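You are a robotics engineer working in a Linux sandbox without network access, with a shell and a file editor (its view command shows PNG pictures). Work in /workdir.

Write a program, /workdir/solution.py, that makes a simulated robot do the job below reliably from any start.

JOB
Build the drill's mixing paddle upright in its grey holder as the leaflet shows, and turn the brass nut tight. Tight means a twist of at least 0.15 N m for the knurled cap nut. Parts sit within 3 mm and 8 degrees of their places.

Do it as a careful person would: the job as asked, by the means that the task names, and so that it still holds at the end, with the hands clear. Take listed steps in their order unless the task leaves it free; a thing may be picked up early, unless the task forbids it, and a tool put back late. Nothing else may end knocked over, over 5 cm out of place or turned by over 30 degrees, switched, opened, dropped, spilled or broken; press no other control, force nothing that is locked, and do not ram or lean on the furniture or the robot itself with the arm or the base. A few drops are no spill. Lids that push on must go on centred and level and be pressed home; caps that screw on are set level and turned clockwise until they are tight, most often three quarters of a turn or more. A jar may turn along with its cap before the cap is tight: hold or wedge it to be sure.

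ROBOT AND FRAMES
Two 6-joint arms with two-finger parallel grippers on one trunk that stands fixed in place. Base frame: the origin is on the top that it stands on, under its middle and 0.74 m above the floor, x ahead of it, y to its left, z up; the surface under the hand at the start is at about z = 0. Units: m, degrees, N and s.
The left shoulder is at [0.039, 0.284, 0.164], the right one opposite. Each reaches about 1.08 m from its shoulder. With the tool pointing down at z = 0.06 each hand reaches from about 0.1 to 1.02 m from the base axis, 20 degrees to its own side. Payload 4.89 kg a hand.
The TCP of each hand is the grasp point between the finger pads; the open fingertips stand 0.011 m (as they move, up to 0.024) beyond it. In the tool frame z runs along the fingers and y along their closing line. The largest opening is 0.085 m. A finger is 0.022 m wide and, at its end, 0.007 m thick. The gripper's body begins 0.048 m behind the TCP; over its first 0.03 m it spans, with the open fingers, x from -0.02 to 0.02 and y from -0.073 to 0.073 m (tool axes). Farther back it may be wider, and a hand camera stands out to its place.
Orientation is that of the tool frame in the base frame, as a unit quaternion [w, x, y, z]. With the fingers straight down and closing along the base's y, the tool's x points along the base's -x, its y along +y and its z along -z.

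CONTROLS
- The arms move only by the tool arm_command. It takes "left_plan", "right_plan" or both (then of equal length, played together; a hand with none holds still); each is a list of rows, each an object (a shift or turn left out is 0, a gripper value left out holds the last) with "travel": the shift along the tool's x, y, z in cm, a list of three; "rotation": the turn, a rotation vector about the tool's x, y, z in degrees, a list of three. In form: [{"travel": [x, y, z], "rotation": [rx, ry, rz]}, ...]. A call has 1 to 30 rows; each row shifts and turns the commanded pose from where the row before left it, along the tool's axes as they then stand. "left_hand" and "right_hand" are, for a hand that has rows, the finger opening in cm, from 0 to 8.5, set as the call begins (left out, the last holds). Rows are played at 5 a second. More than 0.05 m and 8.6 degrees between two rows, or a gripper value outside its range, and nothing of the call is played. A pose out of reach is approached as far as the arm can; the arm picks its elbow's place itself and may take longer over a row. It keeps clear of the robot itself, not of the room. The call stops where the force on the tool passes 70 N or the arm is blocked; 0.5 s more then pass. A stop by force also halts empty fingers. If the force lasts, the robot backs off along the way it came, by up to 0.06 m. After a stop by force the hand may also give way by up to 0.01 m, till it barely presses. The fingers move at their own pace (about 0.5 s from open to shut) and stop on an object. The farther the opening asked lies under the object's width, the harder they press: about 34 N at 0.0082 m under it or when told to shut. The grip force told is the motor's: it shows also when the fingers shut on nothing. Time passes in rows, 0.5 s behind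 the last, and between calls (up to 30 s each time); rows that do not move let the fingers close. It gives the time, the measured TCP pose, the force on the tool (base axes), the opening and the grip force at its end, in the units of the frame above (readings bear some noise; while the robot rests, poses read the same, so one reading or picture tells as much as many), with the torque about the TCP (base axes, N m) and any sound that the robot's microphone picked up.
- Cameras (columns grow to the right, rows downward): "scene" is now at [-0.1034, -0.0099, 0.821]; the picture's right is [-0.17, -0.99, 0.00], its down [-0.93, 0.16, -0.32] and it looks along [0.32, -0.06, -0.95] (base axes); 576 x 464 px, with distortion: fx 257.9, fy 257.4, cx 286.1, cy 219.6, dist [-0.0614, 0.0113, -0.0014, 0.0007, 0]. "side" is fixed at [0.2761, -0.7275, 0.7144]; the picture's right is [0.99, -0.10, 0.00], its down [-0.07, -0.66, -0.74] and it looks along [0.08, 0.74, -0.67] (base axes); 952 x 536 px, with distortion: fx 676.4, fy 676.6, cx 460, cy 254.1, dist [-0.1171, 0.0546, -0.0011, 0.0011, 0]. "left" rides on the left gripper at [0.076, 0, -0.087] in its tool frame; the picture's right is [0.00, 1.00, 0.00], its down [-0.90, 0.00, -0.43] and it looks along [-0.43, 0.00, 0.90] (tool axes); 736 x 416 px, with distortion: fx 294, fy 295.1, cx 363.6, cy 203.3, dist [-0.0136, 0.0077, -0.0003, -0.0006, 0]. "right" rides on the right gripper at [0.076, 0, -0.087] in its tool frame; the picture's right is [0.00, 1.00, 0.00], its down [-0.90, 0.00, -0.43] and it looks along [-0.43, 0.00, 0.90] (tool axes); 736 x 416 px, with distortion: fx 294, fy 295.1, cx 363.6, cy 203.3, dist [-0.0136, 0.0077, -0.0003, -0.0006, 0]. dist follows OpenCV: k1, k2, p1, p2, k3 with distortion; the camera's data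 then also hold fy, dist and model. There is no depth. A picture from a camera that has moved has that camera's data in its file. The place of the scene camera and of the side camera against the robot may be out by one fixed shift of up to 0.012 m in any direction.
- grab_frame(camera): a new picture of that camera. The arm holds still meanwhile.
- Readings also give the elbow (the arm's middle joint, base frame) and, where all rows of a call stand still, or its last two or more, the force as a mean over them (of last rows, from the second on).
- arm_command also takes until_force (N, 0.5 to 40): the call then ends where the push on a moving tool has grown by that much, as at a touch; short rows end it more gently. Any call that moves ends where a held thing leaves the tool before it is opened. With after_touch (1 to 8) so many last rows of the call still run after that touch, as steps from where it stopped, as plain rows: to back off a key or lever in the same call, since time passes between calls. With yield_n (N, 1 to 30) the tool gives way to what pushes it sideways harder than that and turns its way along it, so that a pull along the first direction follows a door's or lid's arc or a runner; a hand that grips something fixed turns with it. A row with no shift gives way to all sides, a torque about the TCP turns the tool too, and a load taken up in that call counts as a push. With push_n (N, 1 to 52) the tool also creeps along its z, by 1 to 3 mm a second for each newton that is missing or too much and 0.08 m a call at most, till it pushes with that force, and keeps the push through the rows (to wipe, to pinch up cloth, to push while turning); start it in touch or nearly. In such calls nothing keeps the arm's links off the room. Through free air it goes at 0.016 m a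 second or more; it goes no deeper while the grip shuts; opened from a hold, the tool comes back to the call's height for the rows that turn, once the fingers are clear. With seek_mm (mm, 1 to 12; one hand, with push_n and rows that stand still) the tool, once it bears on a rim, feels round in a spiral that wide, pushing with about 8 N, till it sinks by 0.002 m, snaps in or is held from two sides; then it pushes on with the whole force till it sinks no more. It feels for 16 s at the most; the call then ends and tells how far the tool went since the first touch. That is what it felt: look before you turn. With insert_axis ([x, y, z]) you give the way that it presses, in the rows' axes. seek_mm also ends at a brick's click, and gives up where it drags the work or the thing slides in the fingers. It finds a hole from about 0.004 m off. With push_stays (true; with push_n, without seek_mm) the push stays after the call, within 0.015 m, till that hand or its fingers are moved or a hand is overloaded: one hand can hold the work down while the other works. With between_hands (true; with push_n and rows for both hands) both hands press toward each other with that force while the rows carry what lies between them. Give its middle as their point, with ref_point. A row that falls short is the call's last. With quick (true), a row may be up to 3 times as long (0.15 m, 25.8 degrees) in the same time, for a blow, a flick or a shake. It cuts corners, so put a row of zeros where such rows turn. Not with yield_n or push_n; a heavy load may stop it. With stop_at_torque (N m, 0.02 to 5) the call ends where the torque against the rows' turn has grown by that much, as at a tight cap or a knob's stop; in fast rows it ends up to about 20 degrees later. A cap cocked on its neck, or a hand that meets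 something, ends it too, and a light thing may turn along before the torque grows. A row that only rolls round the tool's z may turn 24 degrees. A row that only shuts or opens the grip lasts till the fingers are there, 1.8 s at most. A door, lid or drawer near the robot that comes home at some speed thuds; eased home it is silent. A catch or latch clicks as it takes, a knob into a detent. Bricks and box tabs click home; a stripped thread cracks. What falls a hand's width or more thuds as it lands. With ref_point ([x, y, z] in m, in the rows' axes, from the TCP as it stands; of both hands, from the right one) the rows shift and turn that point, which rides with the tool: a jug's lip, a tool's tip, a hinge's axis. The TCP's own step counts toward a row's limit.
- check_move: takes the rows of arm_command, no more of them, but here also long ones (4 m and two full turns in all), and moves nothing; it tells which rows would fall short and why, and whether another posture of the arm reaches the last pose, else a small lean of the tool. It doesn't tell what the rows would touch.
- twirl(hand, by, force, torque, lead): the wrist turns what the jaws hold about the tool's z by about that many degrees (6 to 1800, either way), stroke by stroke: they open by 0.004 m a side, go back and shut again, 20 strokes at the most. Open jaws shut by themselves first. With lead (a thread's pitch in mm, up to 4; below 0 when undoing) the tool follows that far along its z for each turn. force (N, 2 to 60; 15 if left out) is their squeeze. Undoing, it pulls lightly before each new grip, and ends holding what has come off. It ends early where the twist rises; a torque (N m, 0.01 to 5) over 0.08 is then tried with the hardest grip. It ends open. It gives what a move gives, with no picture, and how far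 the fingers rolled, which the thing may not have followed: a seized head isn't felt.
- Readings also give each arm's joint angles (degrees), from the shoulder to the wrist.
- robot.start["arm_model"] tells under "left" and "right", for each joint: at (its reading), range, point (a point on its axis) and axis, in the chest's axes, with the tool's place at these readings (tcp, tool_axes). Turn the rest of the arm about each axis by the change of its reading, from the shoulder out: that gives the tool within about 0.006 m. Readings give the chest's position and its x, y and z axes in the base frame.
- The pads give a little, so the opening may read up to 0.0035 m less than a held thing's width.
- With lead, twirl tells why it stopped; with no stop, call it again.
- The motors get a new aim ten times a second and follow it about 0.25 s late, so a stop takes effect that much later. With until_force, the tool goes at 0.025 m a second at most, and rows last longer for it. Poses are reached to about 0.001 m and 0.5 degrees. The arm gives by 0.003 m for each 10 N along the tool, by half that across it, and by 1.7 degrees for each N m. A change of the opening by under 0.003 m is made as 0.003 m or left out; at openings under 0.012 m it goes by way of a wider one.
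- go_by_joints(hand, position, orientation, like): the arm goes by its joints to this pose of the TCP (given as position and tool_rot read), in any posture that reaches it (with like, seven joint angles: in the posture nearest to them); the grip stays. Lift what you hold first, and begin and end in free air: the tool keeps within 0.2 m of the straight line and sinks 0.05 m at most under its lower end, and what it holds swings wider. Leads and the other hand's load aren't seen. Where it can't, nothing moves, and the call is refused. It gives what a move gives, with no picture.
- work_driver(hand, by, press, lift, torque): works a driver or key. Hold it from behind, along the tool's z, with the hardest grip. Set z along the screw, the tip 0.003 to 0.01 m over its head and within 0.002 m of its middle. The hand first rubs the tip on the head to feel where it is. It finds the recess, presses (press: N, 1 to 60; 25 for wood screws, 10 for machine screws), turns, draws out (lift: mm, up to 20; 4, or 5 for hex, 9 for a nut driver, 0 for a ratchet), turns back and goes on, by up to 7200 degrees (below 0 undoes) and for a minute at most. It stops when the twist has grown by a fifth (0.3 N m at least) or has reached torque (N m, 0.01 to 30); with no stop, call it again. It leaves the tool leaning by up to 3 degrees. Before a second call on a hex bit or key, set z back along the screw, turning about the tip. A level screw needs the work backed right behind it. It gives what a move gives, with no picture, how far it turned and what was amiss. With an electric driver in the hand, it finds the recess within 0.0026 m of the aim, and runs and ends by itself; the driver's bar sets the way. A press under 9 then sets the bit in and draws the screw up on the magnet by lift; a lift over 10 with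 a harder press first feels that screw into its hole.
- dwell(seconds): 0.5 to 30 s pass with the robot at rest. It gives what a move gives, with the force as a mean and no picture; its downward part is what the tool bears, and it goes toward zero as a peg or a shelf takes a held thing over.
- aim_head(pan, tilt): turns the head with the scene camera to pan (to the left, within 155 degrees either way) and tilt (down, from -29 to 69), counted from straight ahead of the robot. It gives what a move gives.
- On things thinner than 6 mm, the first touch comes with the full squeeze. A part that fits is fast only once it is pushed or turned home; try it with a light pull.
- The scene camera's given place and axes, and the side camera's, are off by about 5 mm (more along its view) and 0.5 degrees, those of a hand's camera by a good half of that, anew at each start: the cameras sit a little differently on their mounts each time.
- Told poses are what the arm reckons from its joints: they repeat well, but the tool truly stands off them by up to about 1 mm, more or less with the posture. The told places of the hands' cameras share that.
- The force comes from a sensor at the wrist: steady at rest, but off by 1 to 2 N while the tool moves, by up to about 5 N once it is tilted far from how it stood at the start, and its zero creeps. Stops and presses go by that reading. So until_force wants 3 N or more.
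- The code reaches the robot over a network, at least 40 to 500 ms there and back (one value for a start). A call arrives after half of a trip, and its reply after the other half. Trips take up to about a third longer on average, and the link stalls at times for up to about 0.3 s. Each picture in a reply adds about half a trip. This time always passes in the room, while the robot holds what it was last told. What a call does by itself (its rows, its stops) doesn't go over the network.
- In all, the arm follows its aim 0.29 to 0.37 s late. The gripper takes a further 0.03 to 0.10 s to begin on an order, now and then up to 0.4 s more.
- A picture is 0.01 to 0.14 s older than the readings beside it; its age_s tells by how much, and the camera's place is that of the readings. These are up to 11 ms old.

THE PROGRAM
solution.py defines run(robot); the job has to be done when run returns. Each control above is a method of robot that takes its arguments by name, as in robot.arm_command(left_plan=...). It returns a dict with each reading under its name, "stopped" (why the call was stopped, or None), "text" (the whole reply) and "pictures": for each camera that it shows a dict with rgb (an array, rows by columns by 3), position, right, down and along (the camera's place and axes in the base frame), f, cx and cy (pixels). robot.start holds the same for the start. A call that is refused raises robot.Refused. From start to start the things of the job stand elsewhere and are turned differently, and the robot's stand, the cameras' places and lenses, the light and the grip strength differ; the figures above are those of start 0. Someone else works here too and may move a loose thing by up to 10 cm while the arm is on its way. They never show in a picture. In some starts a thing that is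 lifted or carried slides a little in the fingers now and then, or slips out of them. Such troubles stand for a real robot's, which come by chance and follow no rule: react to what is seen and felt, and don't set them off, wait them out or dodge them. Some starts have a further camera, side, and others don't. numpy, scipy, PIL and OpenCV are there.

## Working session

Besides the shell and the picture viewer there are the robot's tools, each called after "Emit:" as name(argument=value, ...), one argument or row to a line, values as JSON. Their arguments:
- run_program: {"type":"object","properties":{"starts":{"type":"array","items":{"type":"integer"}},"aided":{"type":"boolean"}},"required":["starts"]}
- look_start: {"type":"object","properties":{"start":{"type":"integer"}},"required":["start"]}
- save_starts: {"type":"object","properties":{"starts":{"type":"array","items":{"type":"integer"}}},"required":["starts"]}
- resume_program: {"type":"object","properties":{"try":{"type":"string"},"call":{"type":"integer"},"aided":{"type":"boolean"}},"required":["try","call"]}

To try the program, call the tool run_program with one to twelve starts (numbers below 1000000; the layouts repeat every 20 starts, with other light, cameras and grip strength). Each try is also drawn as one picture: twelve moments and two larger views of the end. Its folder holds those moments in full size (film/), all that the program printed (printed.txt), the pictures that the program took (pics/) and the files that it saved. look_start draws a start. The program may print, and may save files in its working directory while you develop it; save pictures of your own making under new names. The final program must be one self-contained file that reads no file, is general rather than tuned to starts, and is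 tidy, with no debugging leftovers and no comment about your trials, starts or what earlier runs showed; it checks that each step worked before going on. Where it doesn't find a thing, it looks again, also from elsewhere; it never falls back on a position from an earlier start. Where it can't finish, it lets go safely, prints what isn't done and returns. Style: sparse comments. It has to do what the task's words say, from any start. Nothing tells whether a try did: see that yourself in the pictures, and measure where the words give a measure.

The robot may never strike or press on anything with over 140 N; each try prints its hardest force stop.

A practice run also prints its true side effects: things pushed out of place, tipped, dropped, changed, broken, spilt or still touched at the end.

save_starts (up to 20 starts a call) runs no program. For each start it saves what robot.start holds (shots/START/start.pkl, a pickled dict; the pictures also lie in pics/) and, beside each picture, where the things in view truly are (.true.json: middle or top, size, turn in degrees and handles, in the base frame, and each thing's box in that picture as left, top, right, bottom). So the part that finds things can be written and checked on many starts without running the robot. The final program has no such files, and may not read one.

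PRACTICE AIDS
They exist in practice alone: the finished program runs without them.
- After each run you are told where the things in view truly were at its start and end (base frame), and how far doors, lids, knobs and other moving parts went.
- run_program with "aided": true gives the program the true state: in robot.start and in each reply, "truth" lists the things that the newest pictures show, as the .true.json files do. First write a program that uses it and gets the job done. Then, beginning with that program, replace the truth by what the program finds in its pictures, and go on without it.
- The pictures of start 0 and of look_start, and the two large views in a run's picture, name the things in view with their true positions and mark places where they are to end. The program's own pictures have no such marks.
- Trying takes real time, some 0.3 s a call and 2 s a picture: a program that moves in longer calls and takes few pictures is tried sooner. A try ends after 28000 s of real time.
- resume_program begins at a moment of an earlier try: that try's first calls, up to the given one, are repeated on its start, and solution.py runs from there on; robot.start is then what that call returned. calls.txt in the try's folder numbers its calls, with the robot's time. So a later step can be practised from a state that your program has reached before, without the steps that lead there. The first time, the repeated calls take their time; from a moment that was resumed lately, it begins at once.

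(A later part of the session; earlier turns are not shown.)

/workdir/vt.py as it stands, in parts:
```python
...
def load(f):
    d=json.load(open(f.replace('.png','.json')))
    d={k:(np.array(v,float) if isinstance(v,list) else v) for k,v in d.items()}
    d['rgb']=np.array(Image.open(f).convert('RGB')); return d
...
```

View /workdir/v/a.png

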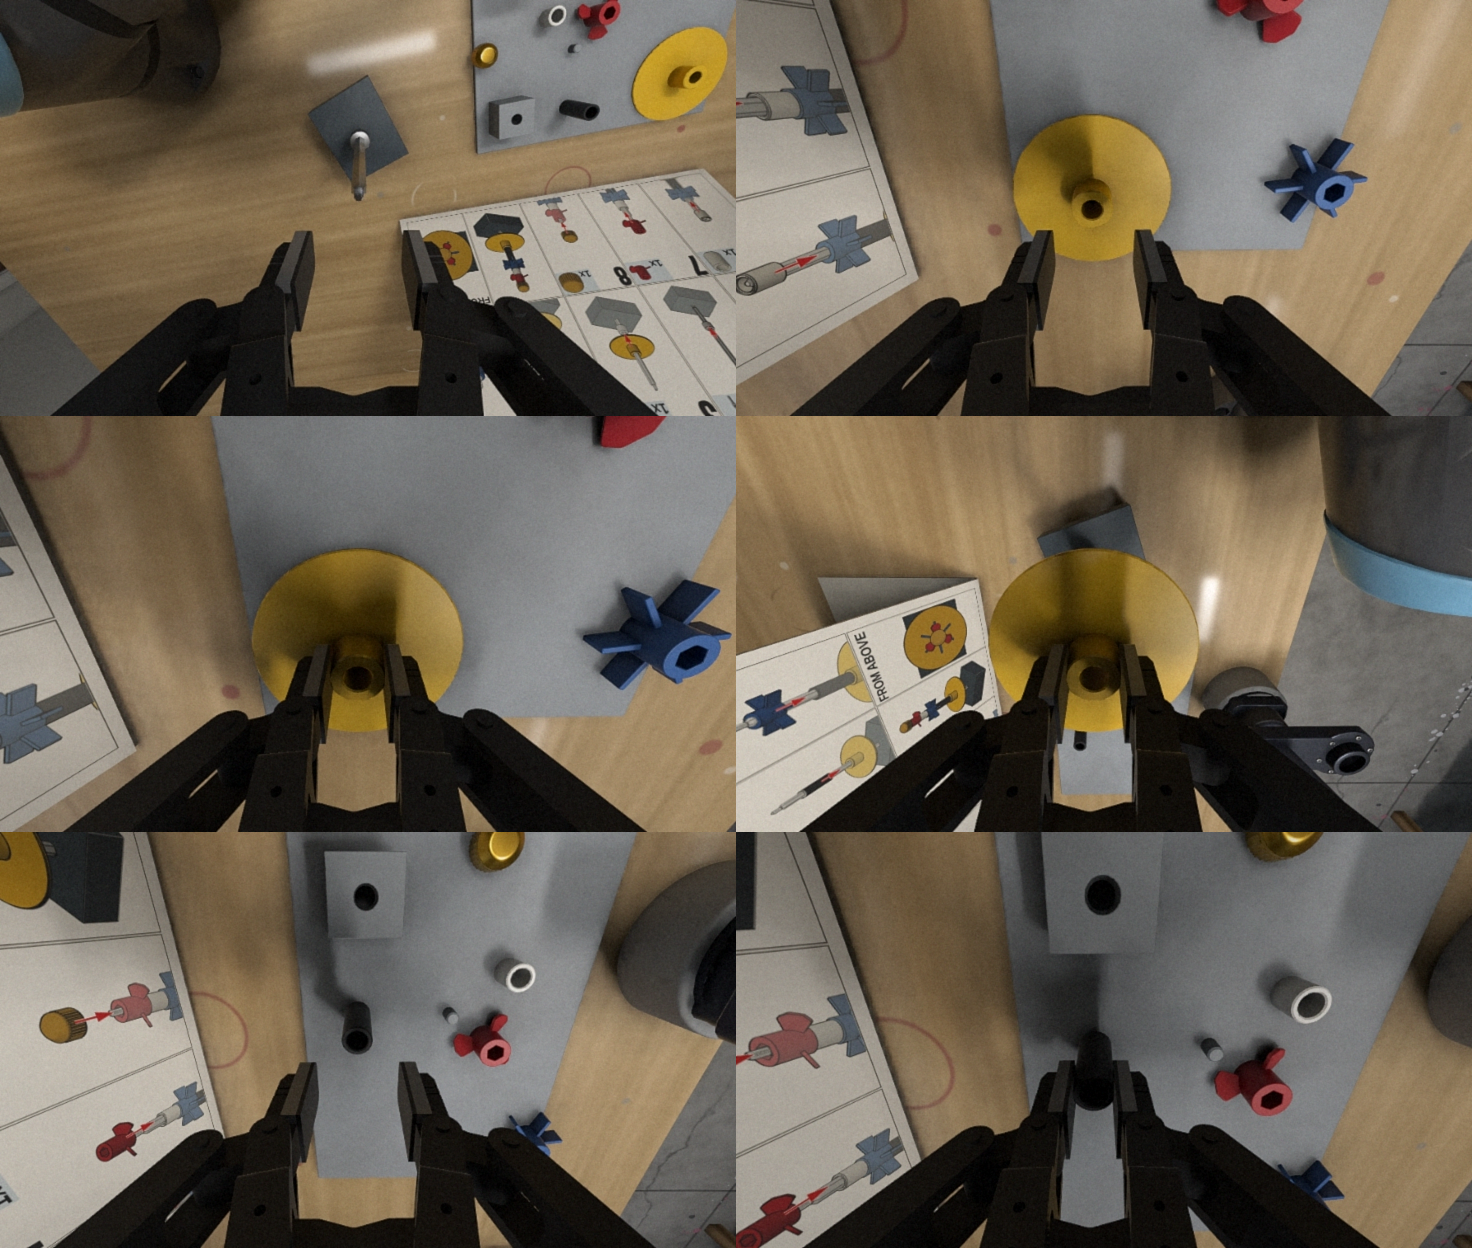

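View /workdir/v/b.png

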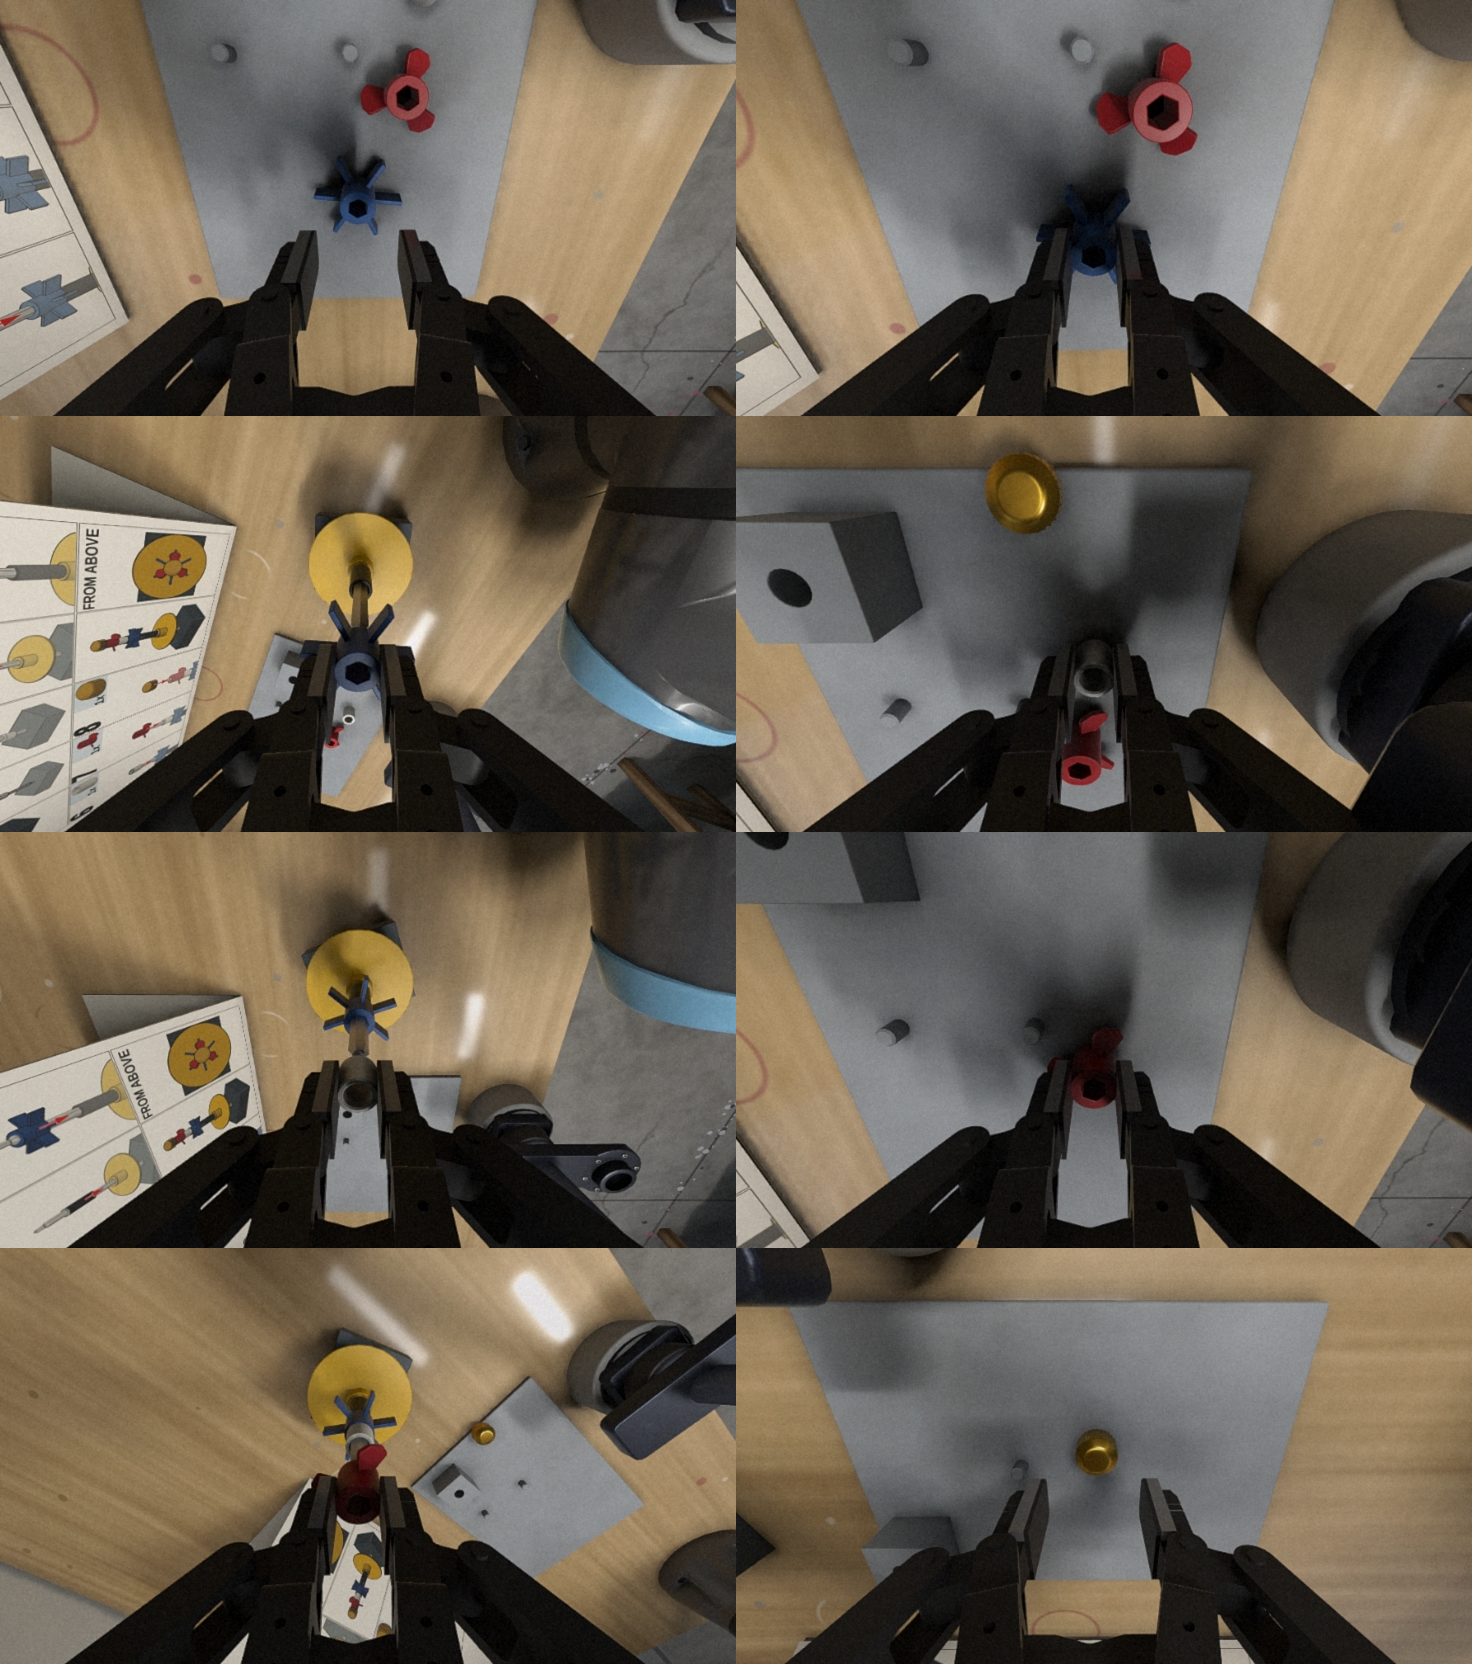

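View /workdir/v/c.png

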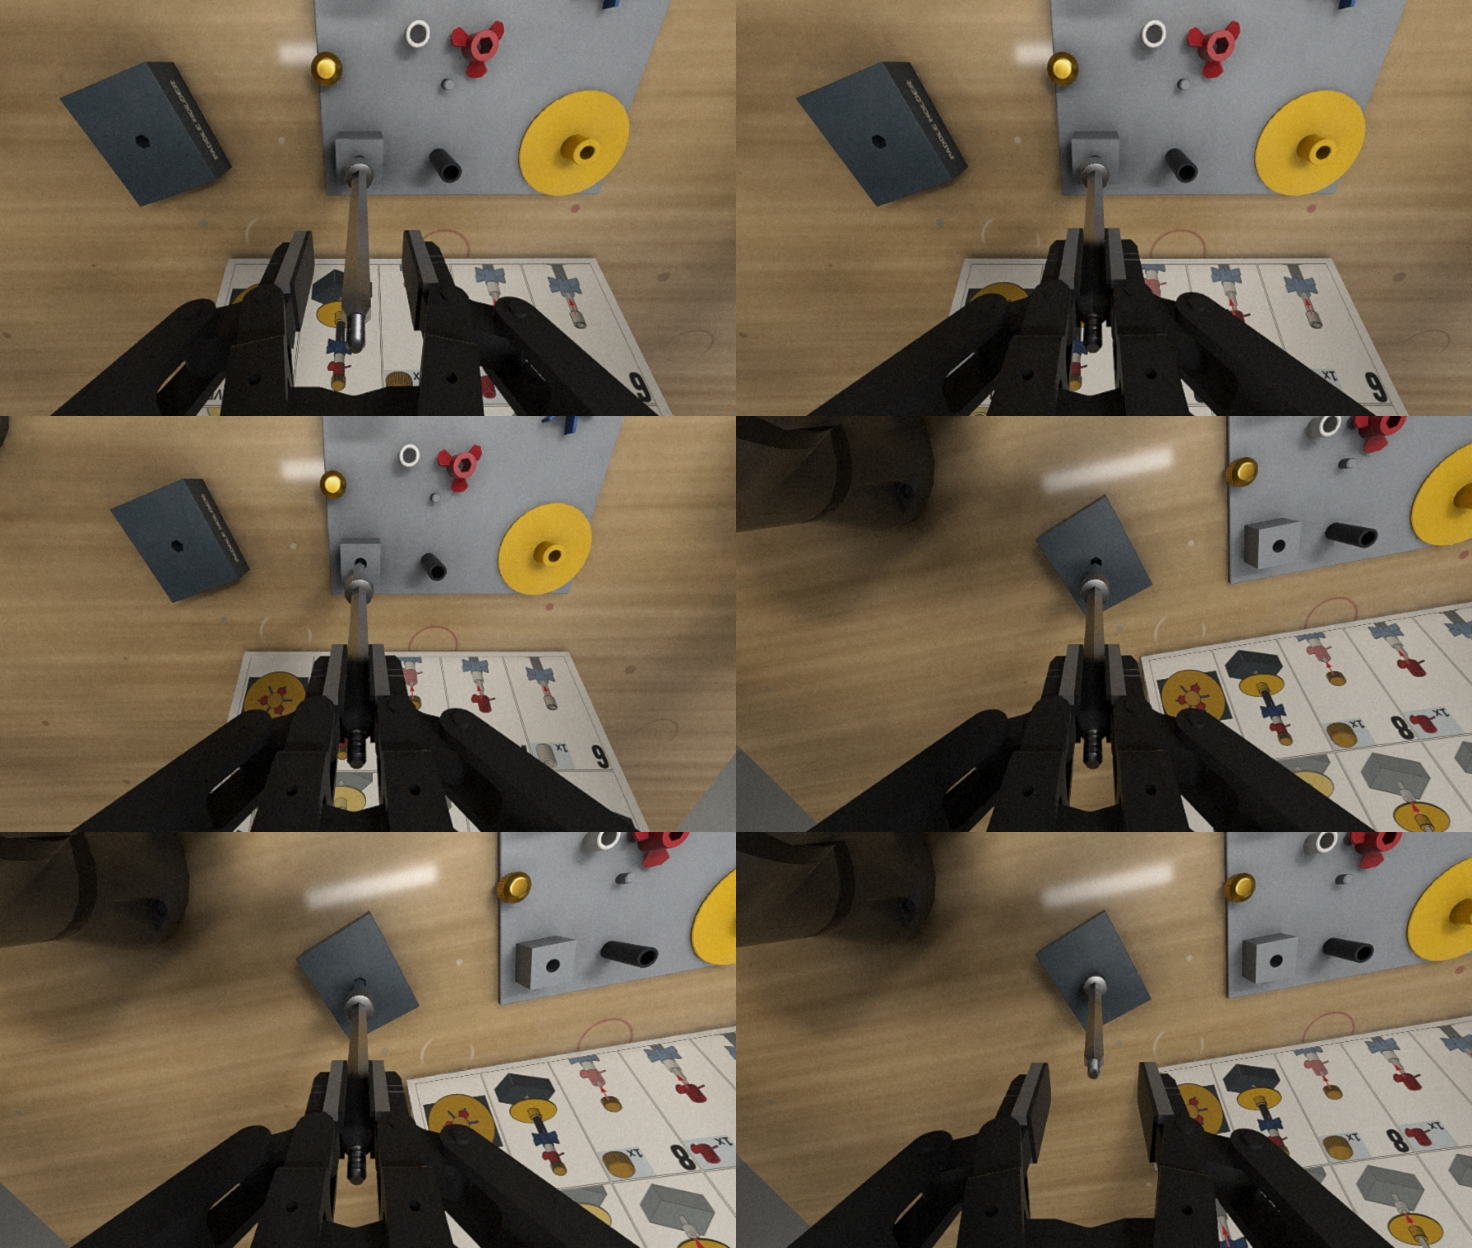

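```bash
cd /workdir && grep -i -n "sound\|thud\|heard\|click" runs/00[6-9]_start0/printed.txt | head; tail -12 runs/009_start0/printed.txt | cut -c1-900; python - <<'E'
import json
for n in range(20):
    T={}
    import glob
    for f in glob.glob(f'shots/{n}/pics/*.true.json'):
        for t in json.load(open(f))['things']: T[t['name']]=t
    print(n,' | '.join('%s %s y%d t%d'%(k.split()[-1][:5] if 'spacer' not in k else k[:5],' '.join('%d'%round(v*1000) for v in T[k]['centre']),T[k]['yaw'],T[k]['tilt']) for k in T))
E
```

```text
twirl t 304.9 [ 0.208  -0.2107  0.2378] err [ 0.1  0.3 -2.2] [-0.8 -0.2  0.2] F [0.7, 0.1, -0.4] M [-0.04, 0.09, -0.01] op 0.0384 0.0 ['fingers rolled: 720.0', 'strokes: 6']
{'name': 'knurled cap nut', 'centre': [0.207, -0.211, 0.222], 'size': [0.026, 0.026, 0.018], 'yaw': 78.0, 'tilt': 0, 'foot_top_z': [0.213, 0.231]} {'name': 'paddle holder', 'centre': [0.207, -0.211, 0.019], 'size': [0.1, 0.08, 0.037], 'yaw': -161.0, 'tilt': 0, 'foot_top_z': [0.0, 0.037]}
twirl t 358.4 [ 0.2076 -0.2105  0.2352] err [-0.3  0.5 -4.8] [-1.1 -0.1 -0.1] F [0.5, 0.1, 0.0] M [-0.04, 0.09, 0.01] op 0.0384 0.0 ['fingers rolled: 720.0', 'strokes: 6']
{'name': 'knurled cap nut', 'centre': [0.207, -0.211, 0.22], 'size': [0.026, 0.026, 0.018], 'yaw': 77.0, 'tilt': 0, 'foot_top_z': [0.211, 0.229]} {'name': 'paddle holder', 'centre': [0.207, -0.211, 0.019], 'size': [0.1, 0.08, 0.037], 'yaw': -161.0, 'tilt': 0, 'foot_top_z': [0.0, 0.037]}
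twirl t 411.9 [ 0.2071 -0.2098  0.2329] err [-0.8  1.2 -7.1] [-1.1 -0.2 -0. ] F [0.3, -0.3, -0.2] M [0.01, 0.05, 0.0] op 0.0384 0.0 ['fingers rolled: 720.0', 'strokes: 6']
{'name': 'knurled cap nut', 'centre': [0.207, -0.211, 0.218], 'size': [0.026, 0.026, 0.018], 'yaw': 78.0, 'tilt': 0, 'foot_top_z': [0.209, 0.227]} {'name': 'paddle holder', 'centre': [0.207, -0.211, 0.019], 'size': [0.1, 0.08, 0.037], 'yaw': -161.0, 'tilt': 0, 'foot_top_z': [0.0, 0.037]}
twirl t 425.5 [ 0.2071 -0.2101  0.233 ] err [-0.8  0.9 -7. ] [ -1.   -0.3 -15.2] F [0.1, 0.4, -0.6] M [-0.07, 0.05, 0.01] op 0.0388 0.0 ['fingers rolled: 9.0', 'strokes: 2', 'stopped: the twist at the wrist rose to the torque asked for']
{'name': 'knurled cap nut', 'centre': [0.207, -0.211, 0.218], 'size': [0.026, 0.026, 0.018], 'yaw': 70.0, 'tilt': 0, 'foot_top_z': [0.209, 0.227]} {'name': 'paddle holder', 'centre': [0.207, -0.211, 0.019], 'size': [0.1, 0.08, 0.037], 'yaw': -161.0, 'tilt': 0, 'foot_top_z': [0.0, 0.037]}
twirl t 440.1 [ 0.2068 -0.2102  0.233 ] err [-1.1  0.8 -7. ] [ -0.7  -0.2 -37.6] F [0.3, 0.6, 0.0] M [-0.1, 0.05, 0.0] op 0.0396 0.0 ['fingers rolled: 18.0', 'strokes: 2', 'stopped: the twist at the wrist rose to the torque asked for']
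{'name': 'knurled cap nut', 'centre': [0.207, -0.211, 0.218], 'size': [0.026, 0.026, 0.018], 'yaw': 70.0, 'tilt': 0, 'foot_top_z': [0.209, 0.227]} {'name': 'paddle holder', 'centre': [0.207, -0.211, 0.019], 'size': [0.1, 0.08, 0.037], 'yaw': -161.0, 'tilt': 0, 'foot_top_z': [0.0, 0.037]}
twirl t 453.7 [ 0.2066 -0.2101  0.2332] err [-1.3  0.9 -6.8] [ -0.4  -0.3 -42.7] F [-0.3, 0.5, -0.6] M [-0.09, -0.03, 0.01] op 0.0388 0.1 ['fingers rolled: 1.0', 'strokes: 2', 'stopped: the twist at the wrist rose to the torque asked for']
{'name': 'knurled cap nut', 'centre': [0.207, -0.211, 0.218], 'size': [0.026, 0.026, 0.018], 'yaw': 70.0, 'tilt': 0, 'foot_top_z': [0.209, 0.227]} {'name': 'paddle holder', 'centre': [0.207, -0.211, 0.019], 'size': [0.1, 0.08, 0.037], 'yaw': -161.0, 'tilt': 0, 'foot_top_z': [0.0, 0.037]}
0 holde 207 -211 19 y-161 t0 | shaft 225 -30 114 y-90 t0 | guard 220 171 19 y-151 t0 | long  230 45 31 y-90 t0 | turbi 84 160 20 y-172 t0 | short 129 15 18 y-177 t0 | prope 140 65 20 y8 t0 | nut 153 -56 17 y76 t0 | leafl 445 29 133 y-90 t0
1 holde 200 -211 19 y135 t0 | shaft 225 -30 114 y-90 t0 | guard 197 194 19 y135 t0 | long  230 45 31 y-90 t0 | turbi 75 177 20 y137 t0 | short 166 -32 18 y-156 t0 | prope 137 69 20 y38 t0 | nut 102 -63 17 y-98 t0 | leafl 414 89 133 y-89 t0
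2 holde 147 -213 19 y17 t0 | shaft 225 -30 114 y-90 t0 | guard 210 150 19 y-90 t0 | long  260 17 31 y-177 t0 | turbi 79 264 12 y177 t0 | short 145 -15 18 y106 t0 | prope 105 77 20 y-70 t0 | nut 128 -94 9 y-45 t0 | leafl 452 61 133 y-84 t0
3 holde 195 -188 19 y-91 t0 | shaft 225 -30 114 y-90 t0 | guard 249 231 17 y-178 t7 | long  230 45 31 y-90 t0 | turbi 109 276 12 y-175 t0 | short 162 -22 18 y179 t0 | prope 105 77 20 y-70 t0 | nut 79 -106 9 y99 t0 | leafl 458 88 133 y-97 t0
4 holde 179 -195 19 y-72 t0 | shaft 225 -30 114 y-90 t0 | guard 203 212 19 y146 t0 | long  230 45 31 y-90 t0 | turbi 41 177 12 y-147 t0 | short 105 15 18 y-174 t0 | prope 177 86 20 y104 t0 | nut 171 2 17 y100 t0 | leafl 456 52 133 y-102 t0
5 holde 145 -183 19 y19 t0 | shaft 225 -30 114 y-90 t0 | guard 254 143 19 y93 t0 | long  248 20 31 y-54 t0 | turbi 66 270 12 y133 t0 | short 111 -102 10 y163 t0 | prope 131 70 20 y100 t0 | nut 93 17 17 y-18 t0 | leafl 459 66 133 y-97 t0
6 holde 158 -178 19 y-132 t0 | shaft 225 -30 114 y-90 t0 | guard 253 221 18 y59 t9 | long  256 19 31 y38 t0 | turbi 58 154 18 y-159 t13 | short 167 -21 18 y113 t0 | prope 190 61 20 y-108 t0 | nut 113 -79 9 y-130 t0 | leafl 442 43 133 y-90 t0
7 holde 198 -61 19 y150 t0 | shaft 225 70 114 y-90 t0 | guard 249 225 19 y101 t0 | long  306 117 23 y136 t0 | turbi 193 331 17 y-155 t11 | short 165 145 18 y-90 t0 | prope 105 177 20 y-70 t0 | nut 168 101 17 y-58 t0 | leafl 446 192 133 y-90 t0 | board 170 175 20 y-90 t0
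8 holde 190 -189 19 y100 t0 | shaft 225 -30 114 y-90 t0 | guard 210 268 11 y2 t0 | long  230 45 31 y-90 t0 | turbi 57 154 17 y161 t13 | short 167 -13 18 y-91 t0 | prope 105 77 20 y-70 t0 | nut 140 23 17 y5 t0 | leafl 454 23 133 y-95 t0
9 holde 141 -137 19 y42 t0 | shaft 225 20 114 y-90 t0 | guard 211 257 19 y15 t0 | long  230 95 31 y-90 t0 | turbi 61 275 17 y171 t12 | short 159 -9 18 y131 t0 | prope 148 124 20 y-105 t0 | nut 166 40 17 y-164 t0 | leafl 412 110 133 y-91 t0 | board 170 125 20 y-90 t0
10 holde 194 -179 19 y-106 t0 | shaft 225 -30 114 y-90 t0 | guard 243 146 19 y-11 t0 | long  230 45 31 y-90 t0 | turbi 101 243 12 y-126 t0 | short 165 45 18 y-90 t0 | prope 105 77 20 y-70 t0 | nut 143 -9 17 y70 t0 | leafl 439 74 133 y-84 t0
11 holde 190 -183 19 y-101 t0 | shaft 225 -30 114 y-90 t0 | guard 238 202 19 y-123 t0 | long  234 17 31 y-178 t0 | turbi 58 183 18 y-175 t13 | short 163 -7 18 y-138 t0 | prope 121 88 20 y-153 t0 | nut 81 -156 9 y-43 t0 | leafl 454 34 133 y-93 t0
12 holde 208 -154 19 y-117 t0 | shaft 225 -30 114 y-90 t0 | guard 236 173 19 y-120 t0 | long  223 18 31 y85 t0 | turbi 98 198 20 y93 t0 | short 123 -148 10 y-6 t0 | prope 105 77 20 y-70 t0 | nut 103 19 17 y26 t0 | leafl 455 53 133 y-79 t0
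13 holde 161 -178 19 y-9 t0 | shaft 225 -30 114 y-90 t0 | guard 165 178 19 y-90 t0 | long  243 12 31 y133 t0 | turbi 54 257 12 y-166 t0 | short 165 45 18 y-90 t0 | prope 105 77 20 y-70 t0 | nut 155 -24 17 y-81 t0 | leafl 410 53 133 y-88 t0
14 holde 224 -190 19 y-28 t0 | shaft 225 -30 114 y-90 t0 | guard 240 139 19 y20 t0 | long  264 17 31 y-162 t0 | turbi 74 169 20 y-78 t0 | short 158 -5 18 y-166 t0 | prope 95 77 20 y-94 t0 | nut 151 -58 17 y-118 t0 | leafl 459 29 133 y-94 t0
15 holde 224 -261 19 y167 t0 | shaft 225 -80 114 y-90 t0 | guard 260 154 19 y-90 t0 | long  315 -36 23 y92 t0 | turbi 122 215 12 y-131 t0 | short 167 -25 18 y-149 t0 | prope 104 13 20 y-176 t0 | nut 86 -174 9 y126 t0 | leafl 458 -26 133 y-85 t0
16 holde 167 -164 19 y10 t0 | shaft 225 -30 114 y-90 t0 | guard 221 223 18 y-107 t8 | long  230 45 31 y-90 t0 | turbi 90 224 18 y-50 t14 | short 80 -136 10 y-82 t0 | prope 105 77 20 y-70 t0 | nut 149 -31 17 y-69 t0 | leafl 411 91 133 y-89 t0
17 holde 214 -171 19 y58 t0 | shaft 225 -30 114 y-90 t0 | guard 247 236 17 y-5 t7 | long  299 15 23 y-169 t0 | turbi 67 260 12 y-56 t0 | short 165 45 18 y-90 t0 | prope 105 77 20 y-70 t0 | nut 152 -26 17 y-63 t0 | leafl 432 29 133 y-87 t0 | board 170 75 20 y-90 t0
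18 holde 215 -172 19 y-12 t0 | shaft 225 -30 114 y-90 t0 | guard 226 217 19 y-156 t9 | long  242 7 31 y-171 t0 | turbi 78 178 20 y-23 t0 | short 71 -137 10 y-81 t0 | prope 105 77 20 y-70 t0 | nut 176 -2 17 y29 t0 | leafl 452 40 133 y-78 t0
19 holde 175 -217 19 y153 t0 | shaft 225 -30 114 y-90 t0 | guard 241 233 17 y-118 t7 | long  230 45 31 y-90 t0 | turbi 213 108 20 y-102 t0 | short 107 18 18 y142 t0 | prope 111 75 20 y-103 t0 | nut 89 -55 17 y-44 t0 | leafl 449 36 133 y-94 t0
```

```bash
cd /workdir && python - <<'E'
import pickle,numpy as np
from scipy.spatial.transform import Rotation as Rot
np.set_printoptions(suppress=True,precision=4,linewidth=200)
for n in range(20):
    s=pickle.load(open(f'shots/{n}/start.pkl','rb'))
    c=s['pictures']['right']; q=s['right_tool_rot']; R=Rot.from_quat([*q[1:],q[0]]).as_matrix()
    print(n,R.T@(np.array(c['position'])-s['right_position']),R.T@c['along'],c['rgb'].shape,c['f'],c.get('fy'),c['cx'],c['cy'],c.get('dist'),c.get('model'),s['chest position'],s['left_position'],s['right_position'])
print(s.keys()); print(s['arm_model'])
E
```

```text
0 [ 0.0763 -0.0003 -0.0864] [-0.4305  0.0009  0.9025] (416, 736, 3) 294.0 295.1 363.6 203.3 [-0.0136  0.0077 -0.0003 -0.0006  0.    ] radial [-0.0001, -0.0001, 0.1639] [0.5977, 0.2012, 0.3033] [0.5118, -0.2296, 0.3512]
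1 [ 0.0766  0.0003 -0.0862] [-0.4302 -0.0013  0.9027] (416, 736, 3) 294.0 295.1 363.6 203.3 [-0.0136  0.0077 -0.0003 -0.0006  0.    ] radial [0.0, -0.0003, 0.164] [0.5225, 0.2041, 0.2585] [0.5383, -0.1584, 0.2708]
2 [ 0.0766 -0.0002 -0.0864] [-0.4313 -0.0002  0.9021] (416, 736, 3) 294.0 295.1 363.6 203.3 [-0.0136  0.0077 -0.0003 -0.0006  0.    ] radial [-0.0, 0.0003, 0.1641] [0.5691, 0.305, 0.3148] [0.5767, -0.1716, 0.3494]
3 [ 0.0763 -0.0002 -0.0866] [-0.4314 -0.0003  0.9021] (416, 736, 3) 294.0 295.1 363.6 203.3 [-0.0136  0.0077 -0.0003 -0.0006  0.    ] radial [-0.0, 0.0002, 0.1641] [0.5645, 0.4909, 0.3196] [0.544, -0.1361, 0.2733]
4 [ 0.076  -0.0002 -0.0862] [-0.4302  0.0005  0.9027] (416, 736, 3) 294.0 295.1 363.6 203.3 [-0.0136  0.0077 -0.0003 -0.0006  0.    ] radial [0.0001, 0.0002, 0.164] [0.6497, 0.4409, 0.3107] [0.5394, -0.1542, 0.2923]
5 [ 0.0765  0.0002 -0.086 ] [-0.4318 -0.0001  0.902 ] (416, 736, 3) 294.0 295.1 363.6 203.3 [-0.0136  0.0077 -0.0003 -0.0006  0.    ] radial [0.0001, 0.0, 0.164] [0.4795, 0.2906, 0.2591] [0.5538, -0.0907, 0.3326]
6 [ 0.076   0.     -0.0863] [-0.4312 -0.0006  0.9023] (416, 736, 3) 294.0 295.1 363.6 203.3 [-0.0136  0.0077 -0.0003 -0.0006  0.    ] radial [0.0, -0.0001, 0.1639] [0.5791, 0.2896, 0.2649] [0.5536, -0.2284, 0.3123]
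7 [ 0.0761  0.0002 -0.0867] [-0.4304  0.0008  0.9026] (416, 736, 3) 294.0 295.1 363.6 203.3 [-0.0136  0.0077 -0.0003 -0.0006  0.    ] radial [-0.0002, -0.0, 0.164] [0.3534, 0.5056, 0.3529] [0.4727, 0.0405, 0.2663]
8 [ 0.076  -0.0002 -0.0861] [-0.4314  0.0013  0.9021] (416, 736, 3) 294.0 295.1 363.6 203.3 [-0.0136  0.0077 -0.0003 -0.0006  0.    ] radial [-0.0001, 0.0, 0.1641] [0.6216, 0.336, 0.2976] [0.5512, -0.1067, 0.3119]
9 [ 0.0762  0.0001 -0.0866] [-0.4303 -0.0001  0.9027] (416, 736, 3) 294.0 295.1 363.6 203.3 [-0.0136  0.0077 -0.0003 -0.0006  0.    ] radial [-0.0001, 0.0001, 0.1638] [0.3963, 0.4898, 0.2773] [0.3864, 0.0413, 0.3107]
10 [ 0.0761 -0.0001 -0.0864] [-0.4295 -0.0002  0.9031] (416, 736, 3) 294.0 295.1 363.6 203.3 [-0.0136  0.0077 -0.0003 -0.0006  0.    ] radial [-0.0, -0.0002, 0.1641] [0.5198, 0.3555, 0.356] [0.5385, -0.1574, 0.2973]
11 [ 0.0766 -0.0002 -0.0865] [-0.4292  0.0006  0.9032] (416, 736, 3) 294.0 295.1 363.6 203.3 [-0.0136  0.0077 -0.0003 -0.0006  0.    ] radial [-0.0001, 0.0, 0.1639] [0.5345, 0.3032, 0.3447] [0.5629, -0.2089, 0.3408]
12 [ 0.0759 -0.0004 -0.0863] [-0.4303 -0.0005  0.9027] (416, 736, 3) 294.0 295.1 363.6 203.3 [-0.0136  0.0077 -0.0003 -0.0006  0.    ] radial [-0.0, -0.0002, 0.1642] [0.4901, 0.3814, 0.2588] [0.5323, -0.1772, 0.3056]
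13 [ 0.0762  0.0005 -0.0864] [-0.4297 -0.0009  0.9029] (416, 736, 3) 294.0 295.1 363.6 203.3 [-0.0136  0.0077 -0.0003 -0.0006  0.    ] radial [-0.0001, 0.0002, 0.1639] [0.5912, 0.4786, 0.2698] [0.5509, -0.1061, 0.2647]
14 [ 0.0764  0.0001 -0.0864] [-0.4308 -0.0019  0.9025] (416, 736, 3) 294.0 295.1 363.6 203.3 [-0.0136  0.0077 -0.0003 -0.0006  0.    ] radial [0.0002, 0.0001, 0.1641] [0.6097, 0.2006, 0.2743] [0.4958, -0.2623, 0.3404]
15 [ 0.076  -0.0004 -0.0864] [-0.43    0.0008  0.9029] (416, 736, 3) 294.0 295.1 363.6 203.3 [-0.0136  0.0077 -0.0003 -0.0006  0.    ] radial [-0.0001, -0.0001, 0.1638] [0.541, 0.1514, 0.3402] [0.5937, -0.3699, 0.2936]
16 [ 0.0762  0.0002 -0.0859] [-0.4311  0.0002  0.9023] (416, 736, 3) 294.0 295.1 363.6 203.3 [-0.0136  0.0077 -0.0003 -0.0006  0.    ] radial [0.0002, 0.0, 0.1641] [0.5231, 0.4602, 0.2538] [0.5599, -0.0427, 0.2681]
17 [ 0.0761 -0.0003 -0.0867] [-0.4293  0.0005  0.9031] (416, 736, 3) 294.0 295.1 363.6 203.3 [-0.0136  0.0077 -0.0003 -0.0006  0.    ] radial [-0.0, 0.0001, 0.1641] [0.5494, 0.3709, 0.287] [0.4734, -0.04, 0.2966]
18 [ 0.0765  0.0003 -0.0865] [-0.4315 -0.0011  0.9021] (416, 736, 3) 294.0 295.1 363.6 203.3 [-0.0136  0.0077 -0.0003 -0.0006  0.    ] radial [-0.0, -0.0002, 0.1638] [0.5034, 0.354, 0.2539] [0.5709, -0.1894, 0.2769]
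19 [ 0.0762  0.0004 -0.0865] [-0.4304 -0.0004  0.9027] (416, 736, 3) 294.0 295.1 363.6 203.3 [-0.0136  0.0077 -0.0003 -0.0006  0.    ] radial [0.0001, -0.0, 0.164] [0.6263, 0.3258, 0.3289] [0.5313, -0.1807, 0.3507]
dict_keys(['stopped', 'text', 't', 'left_position', 'left_tool_rot', 'left_wrist_force', 'left_moment', 'left_opening', 'left_gripper_force', 'left_joint angles', 'left_elbow', 'right_position', 'right_tool_rot', 'right_wrist_force', 'right_moment', 'right_opening', 'right_gripper_force', 'right_joint angles', 'right_elbow', 'chest position', 'chest axes', 'head pan, tilt', 'pictures', 'arm_model'])
{'left': {'at': [-4.07, 9.0, 0.0, 82.86, 91.85, 89.98, -4.06], 'range': [[-170.0, 170.0], [-95.0, 112.0], [0.0, 0.0], [2.0, 164.0], [-66.0, 273.0], [-170.0, 170.0], [-175.0, 175.0]], 'point': [[0.06, 0.42, 0.0], [0.0698, 0.2823, 0.0], [0.0698, 0.2823, 0.0], [0.1268, 0.4177, 0.4198], [0.5176, 0.4455, 0.4071], [0.5266, 0.3188, 0.4071], [0.6264, 0.3259, 0.3071]], 'axis': [[0.0, 0.0, -1.0], [-0.0709, 0.9975, 0.0], [0.0, 0.0, 0.0], [-0.0709, 0.9975, 0.0], [0.0709, -0.9975, 0.0], [0.9975, 0.0709, -0.0002], [0.0002, 0.0003, 1.0]], 'slides': [False, False, False, False, False, False, False], 'tcp': [0.6263, 0.3258, 0.165], 'tool_axes': [[-1.0, -0.0002, 0.0002], [-0.0002, 1.0, -0.0003], [-0.0002, -0.0003, -1.0]]}, 'right': {'at': [12.18, 2.49, 0.0, 86.94, 89.58, 89.87, 12.18], 'range': [[-170.0, 170.0], [-95.0, 112.0], [0.0, 0.0], [2.0, 164.0], [-66.0, 273.0], [-170.0, 170.0], [-175.0, 175.0]], 'point': [[0.06, -0.42, 0.0], [0.0309, -0.2851, 0.0], [0.0309, -0.2851, 0.0], [0.0766, -0.4093, 0.4246], [0.4597, -0.3266, 0.4285], [0.4329, -0.2024, 0.4285], [0.5309, -0.1811, 0.3288]], 'axis': [[0.0, 0.0, 1.0], [-0.2109, 0.9775, 0.0], [0.0, 0.0, 0.0], [-0.2109, 0.9775, 0.0], [0.2109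, -0.9775, 0.0], [-0.9775, -0.2109, -0.0027], [0.0021, 0.0028, -1.0]], 'slides': [False, False, False, False, False, False, False], 'tcp': [0.5312, -0.1807, 0.1868], 'tool_axes': [[-1.0, 0.0, -0.0021], [0.0, 1.0, 0.0028], [0.0021, 0.0028, -1.0]]}}
```

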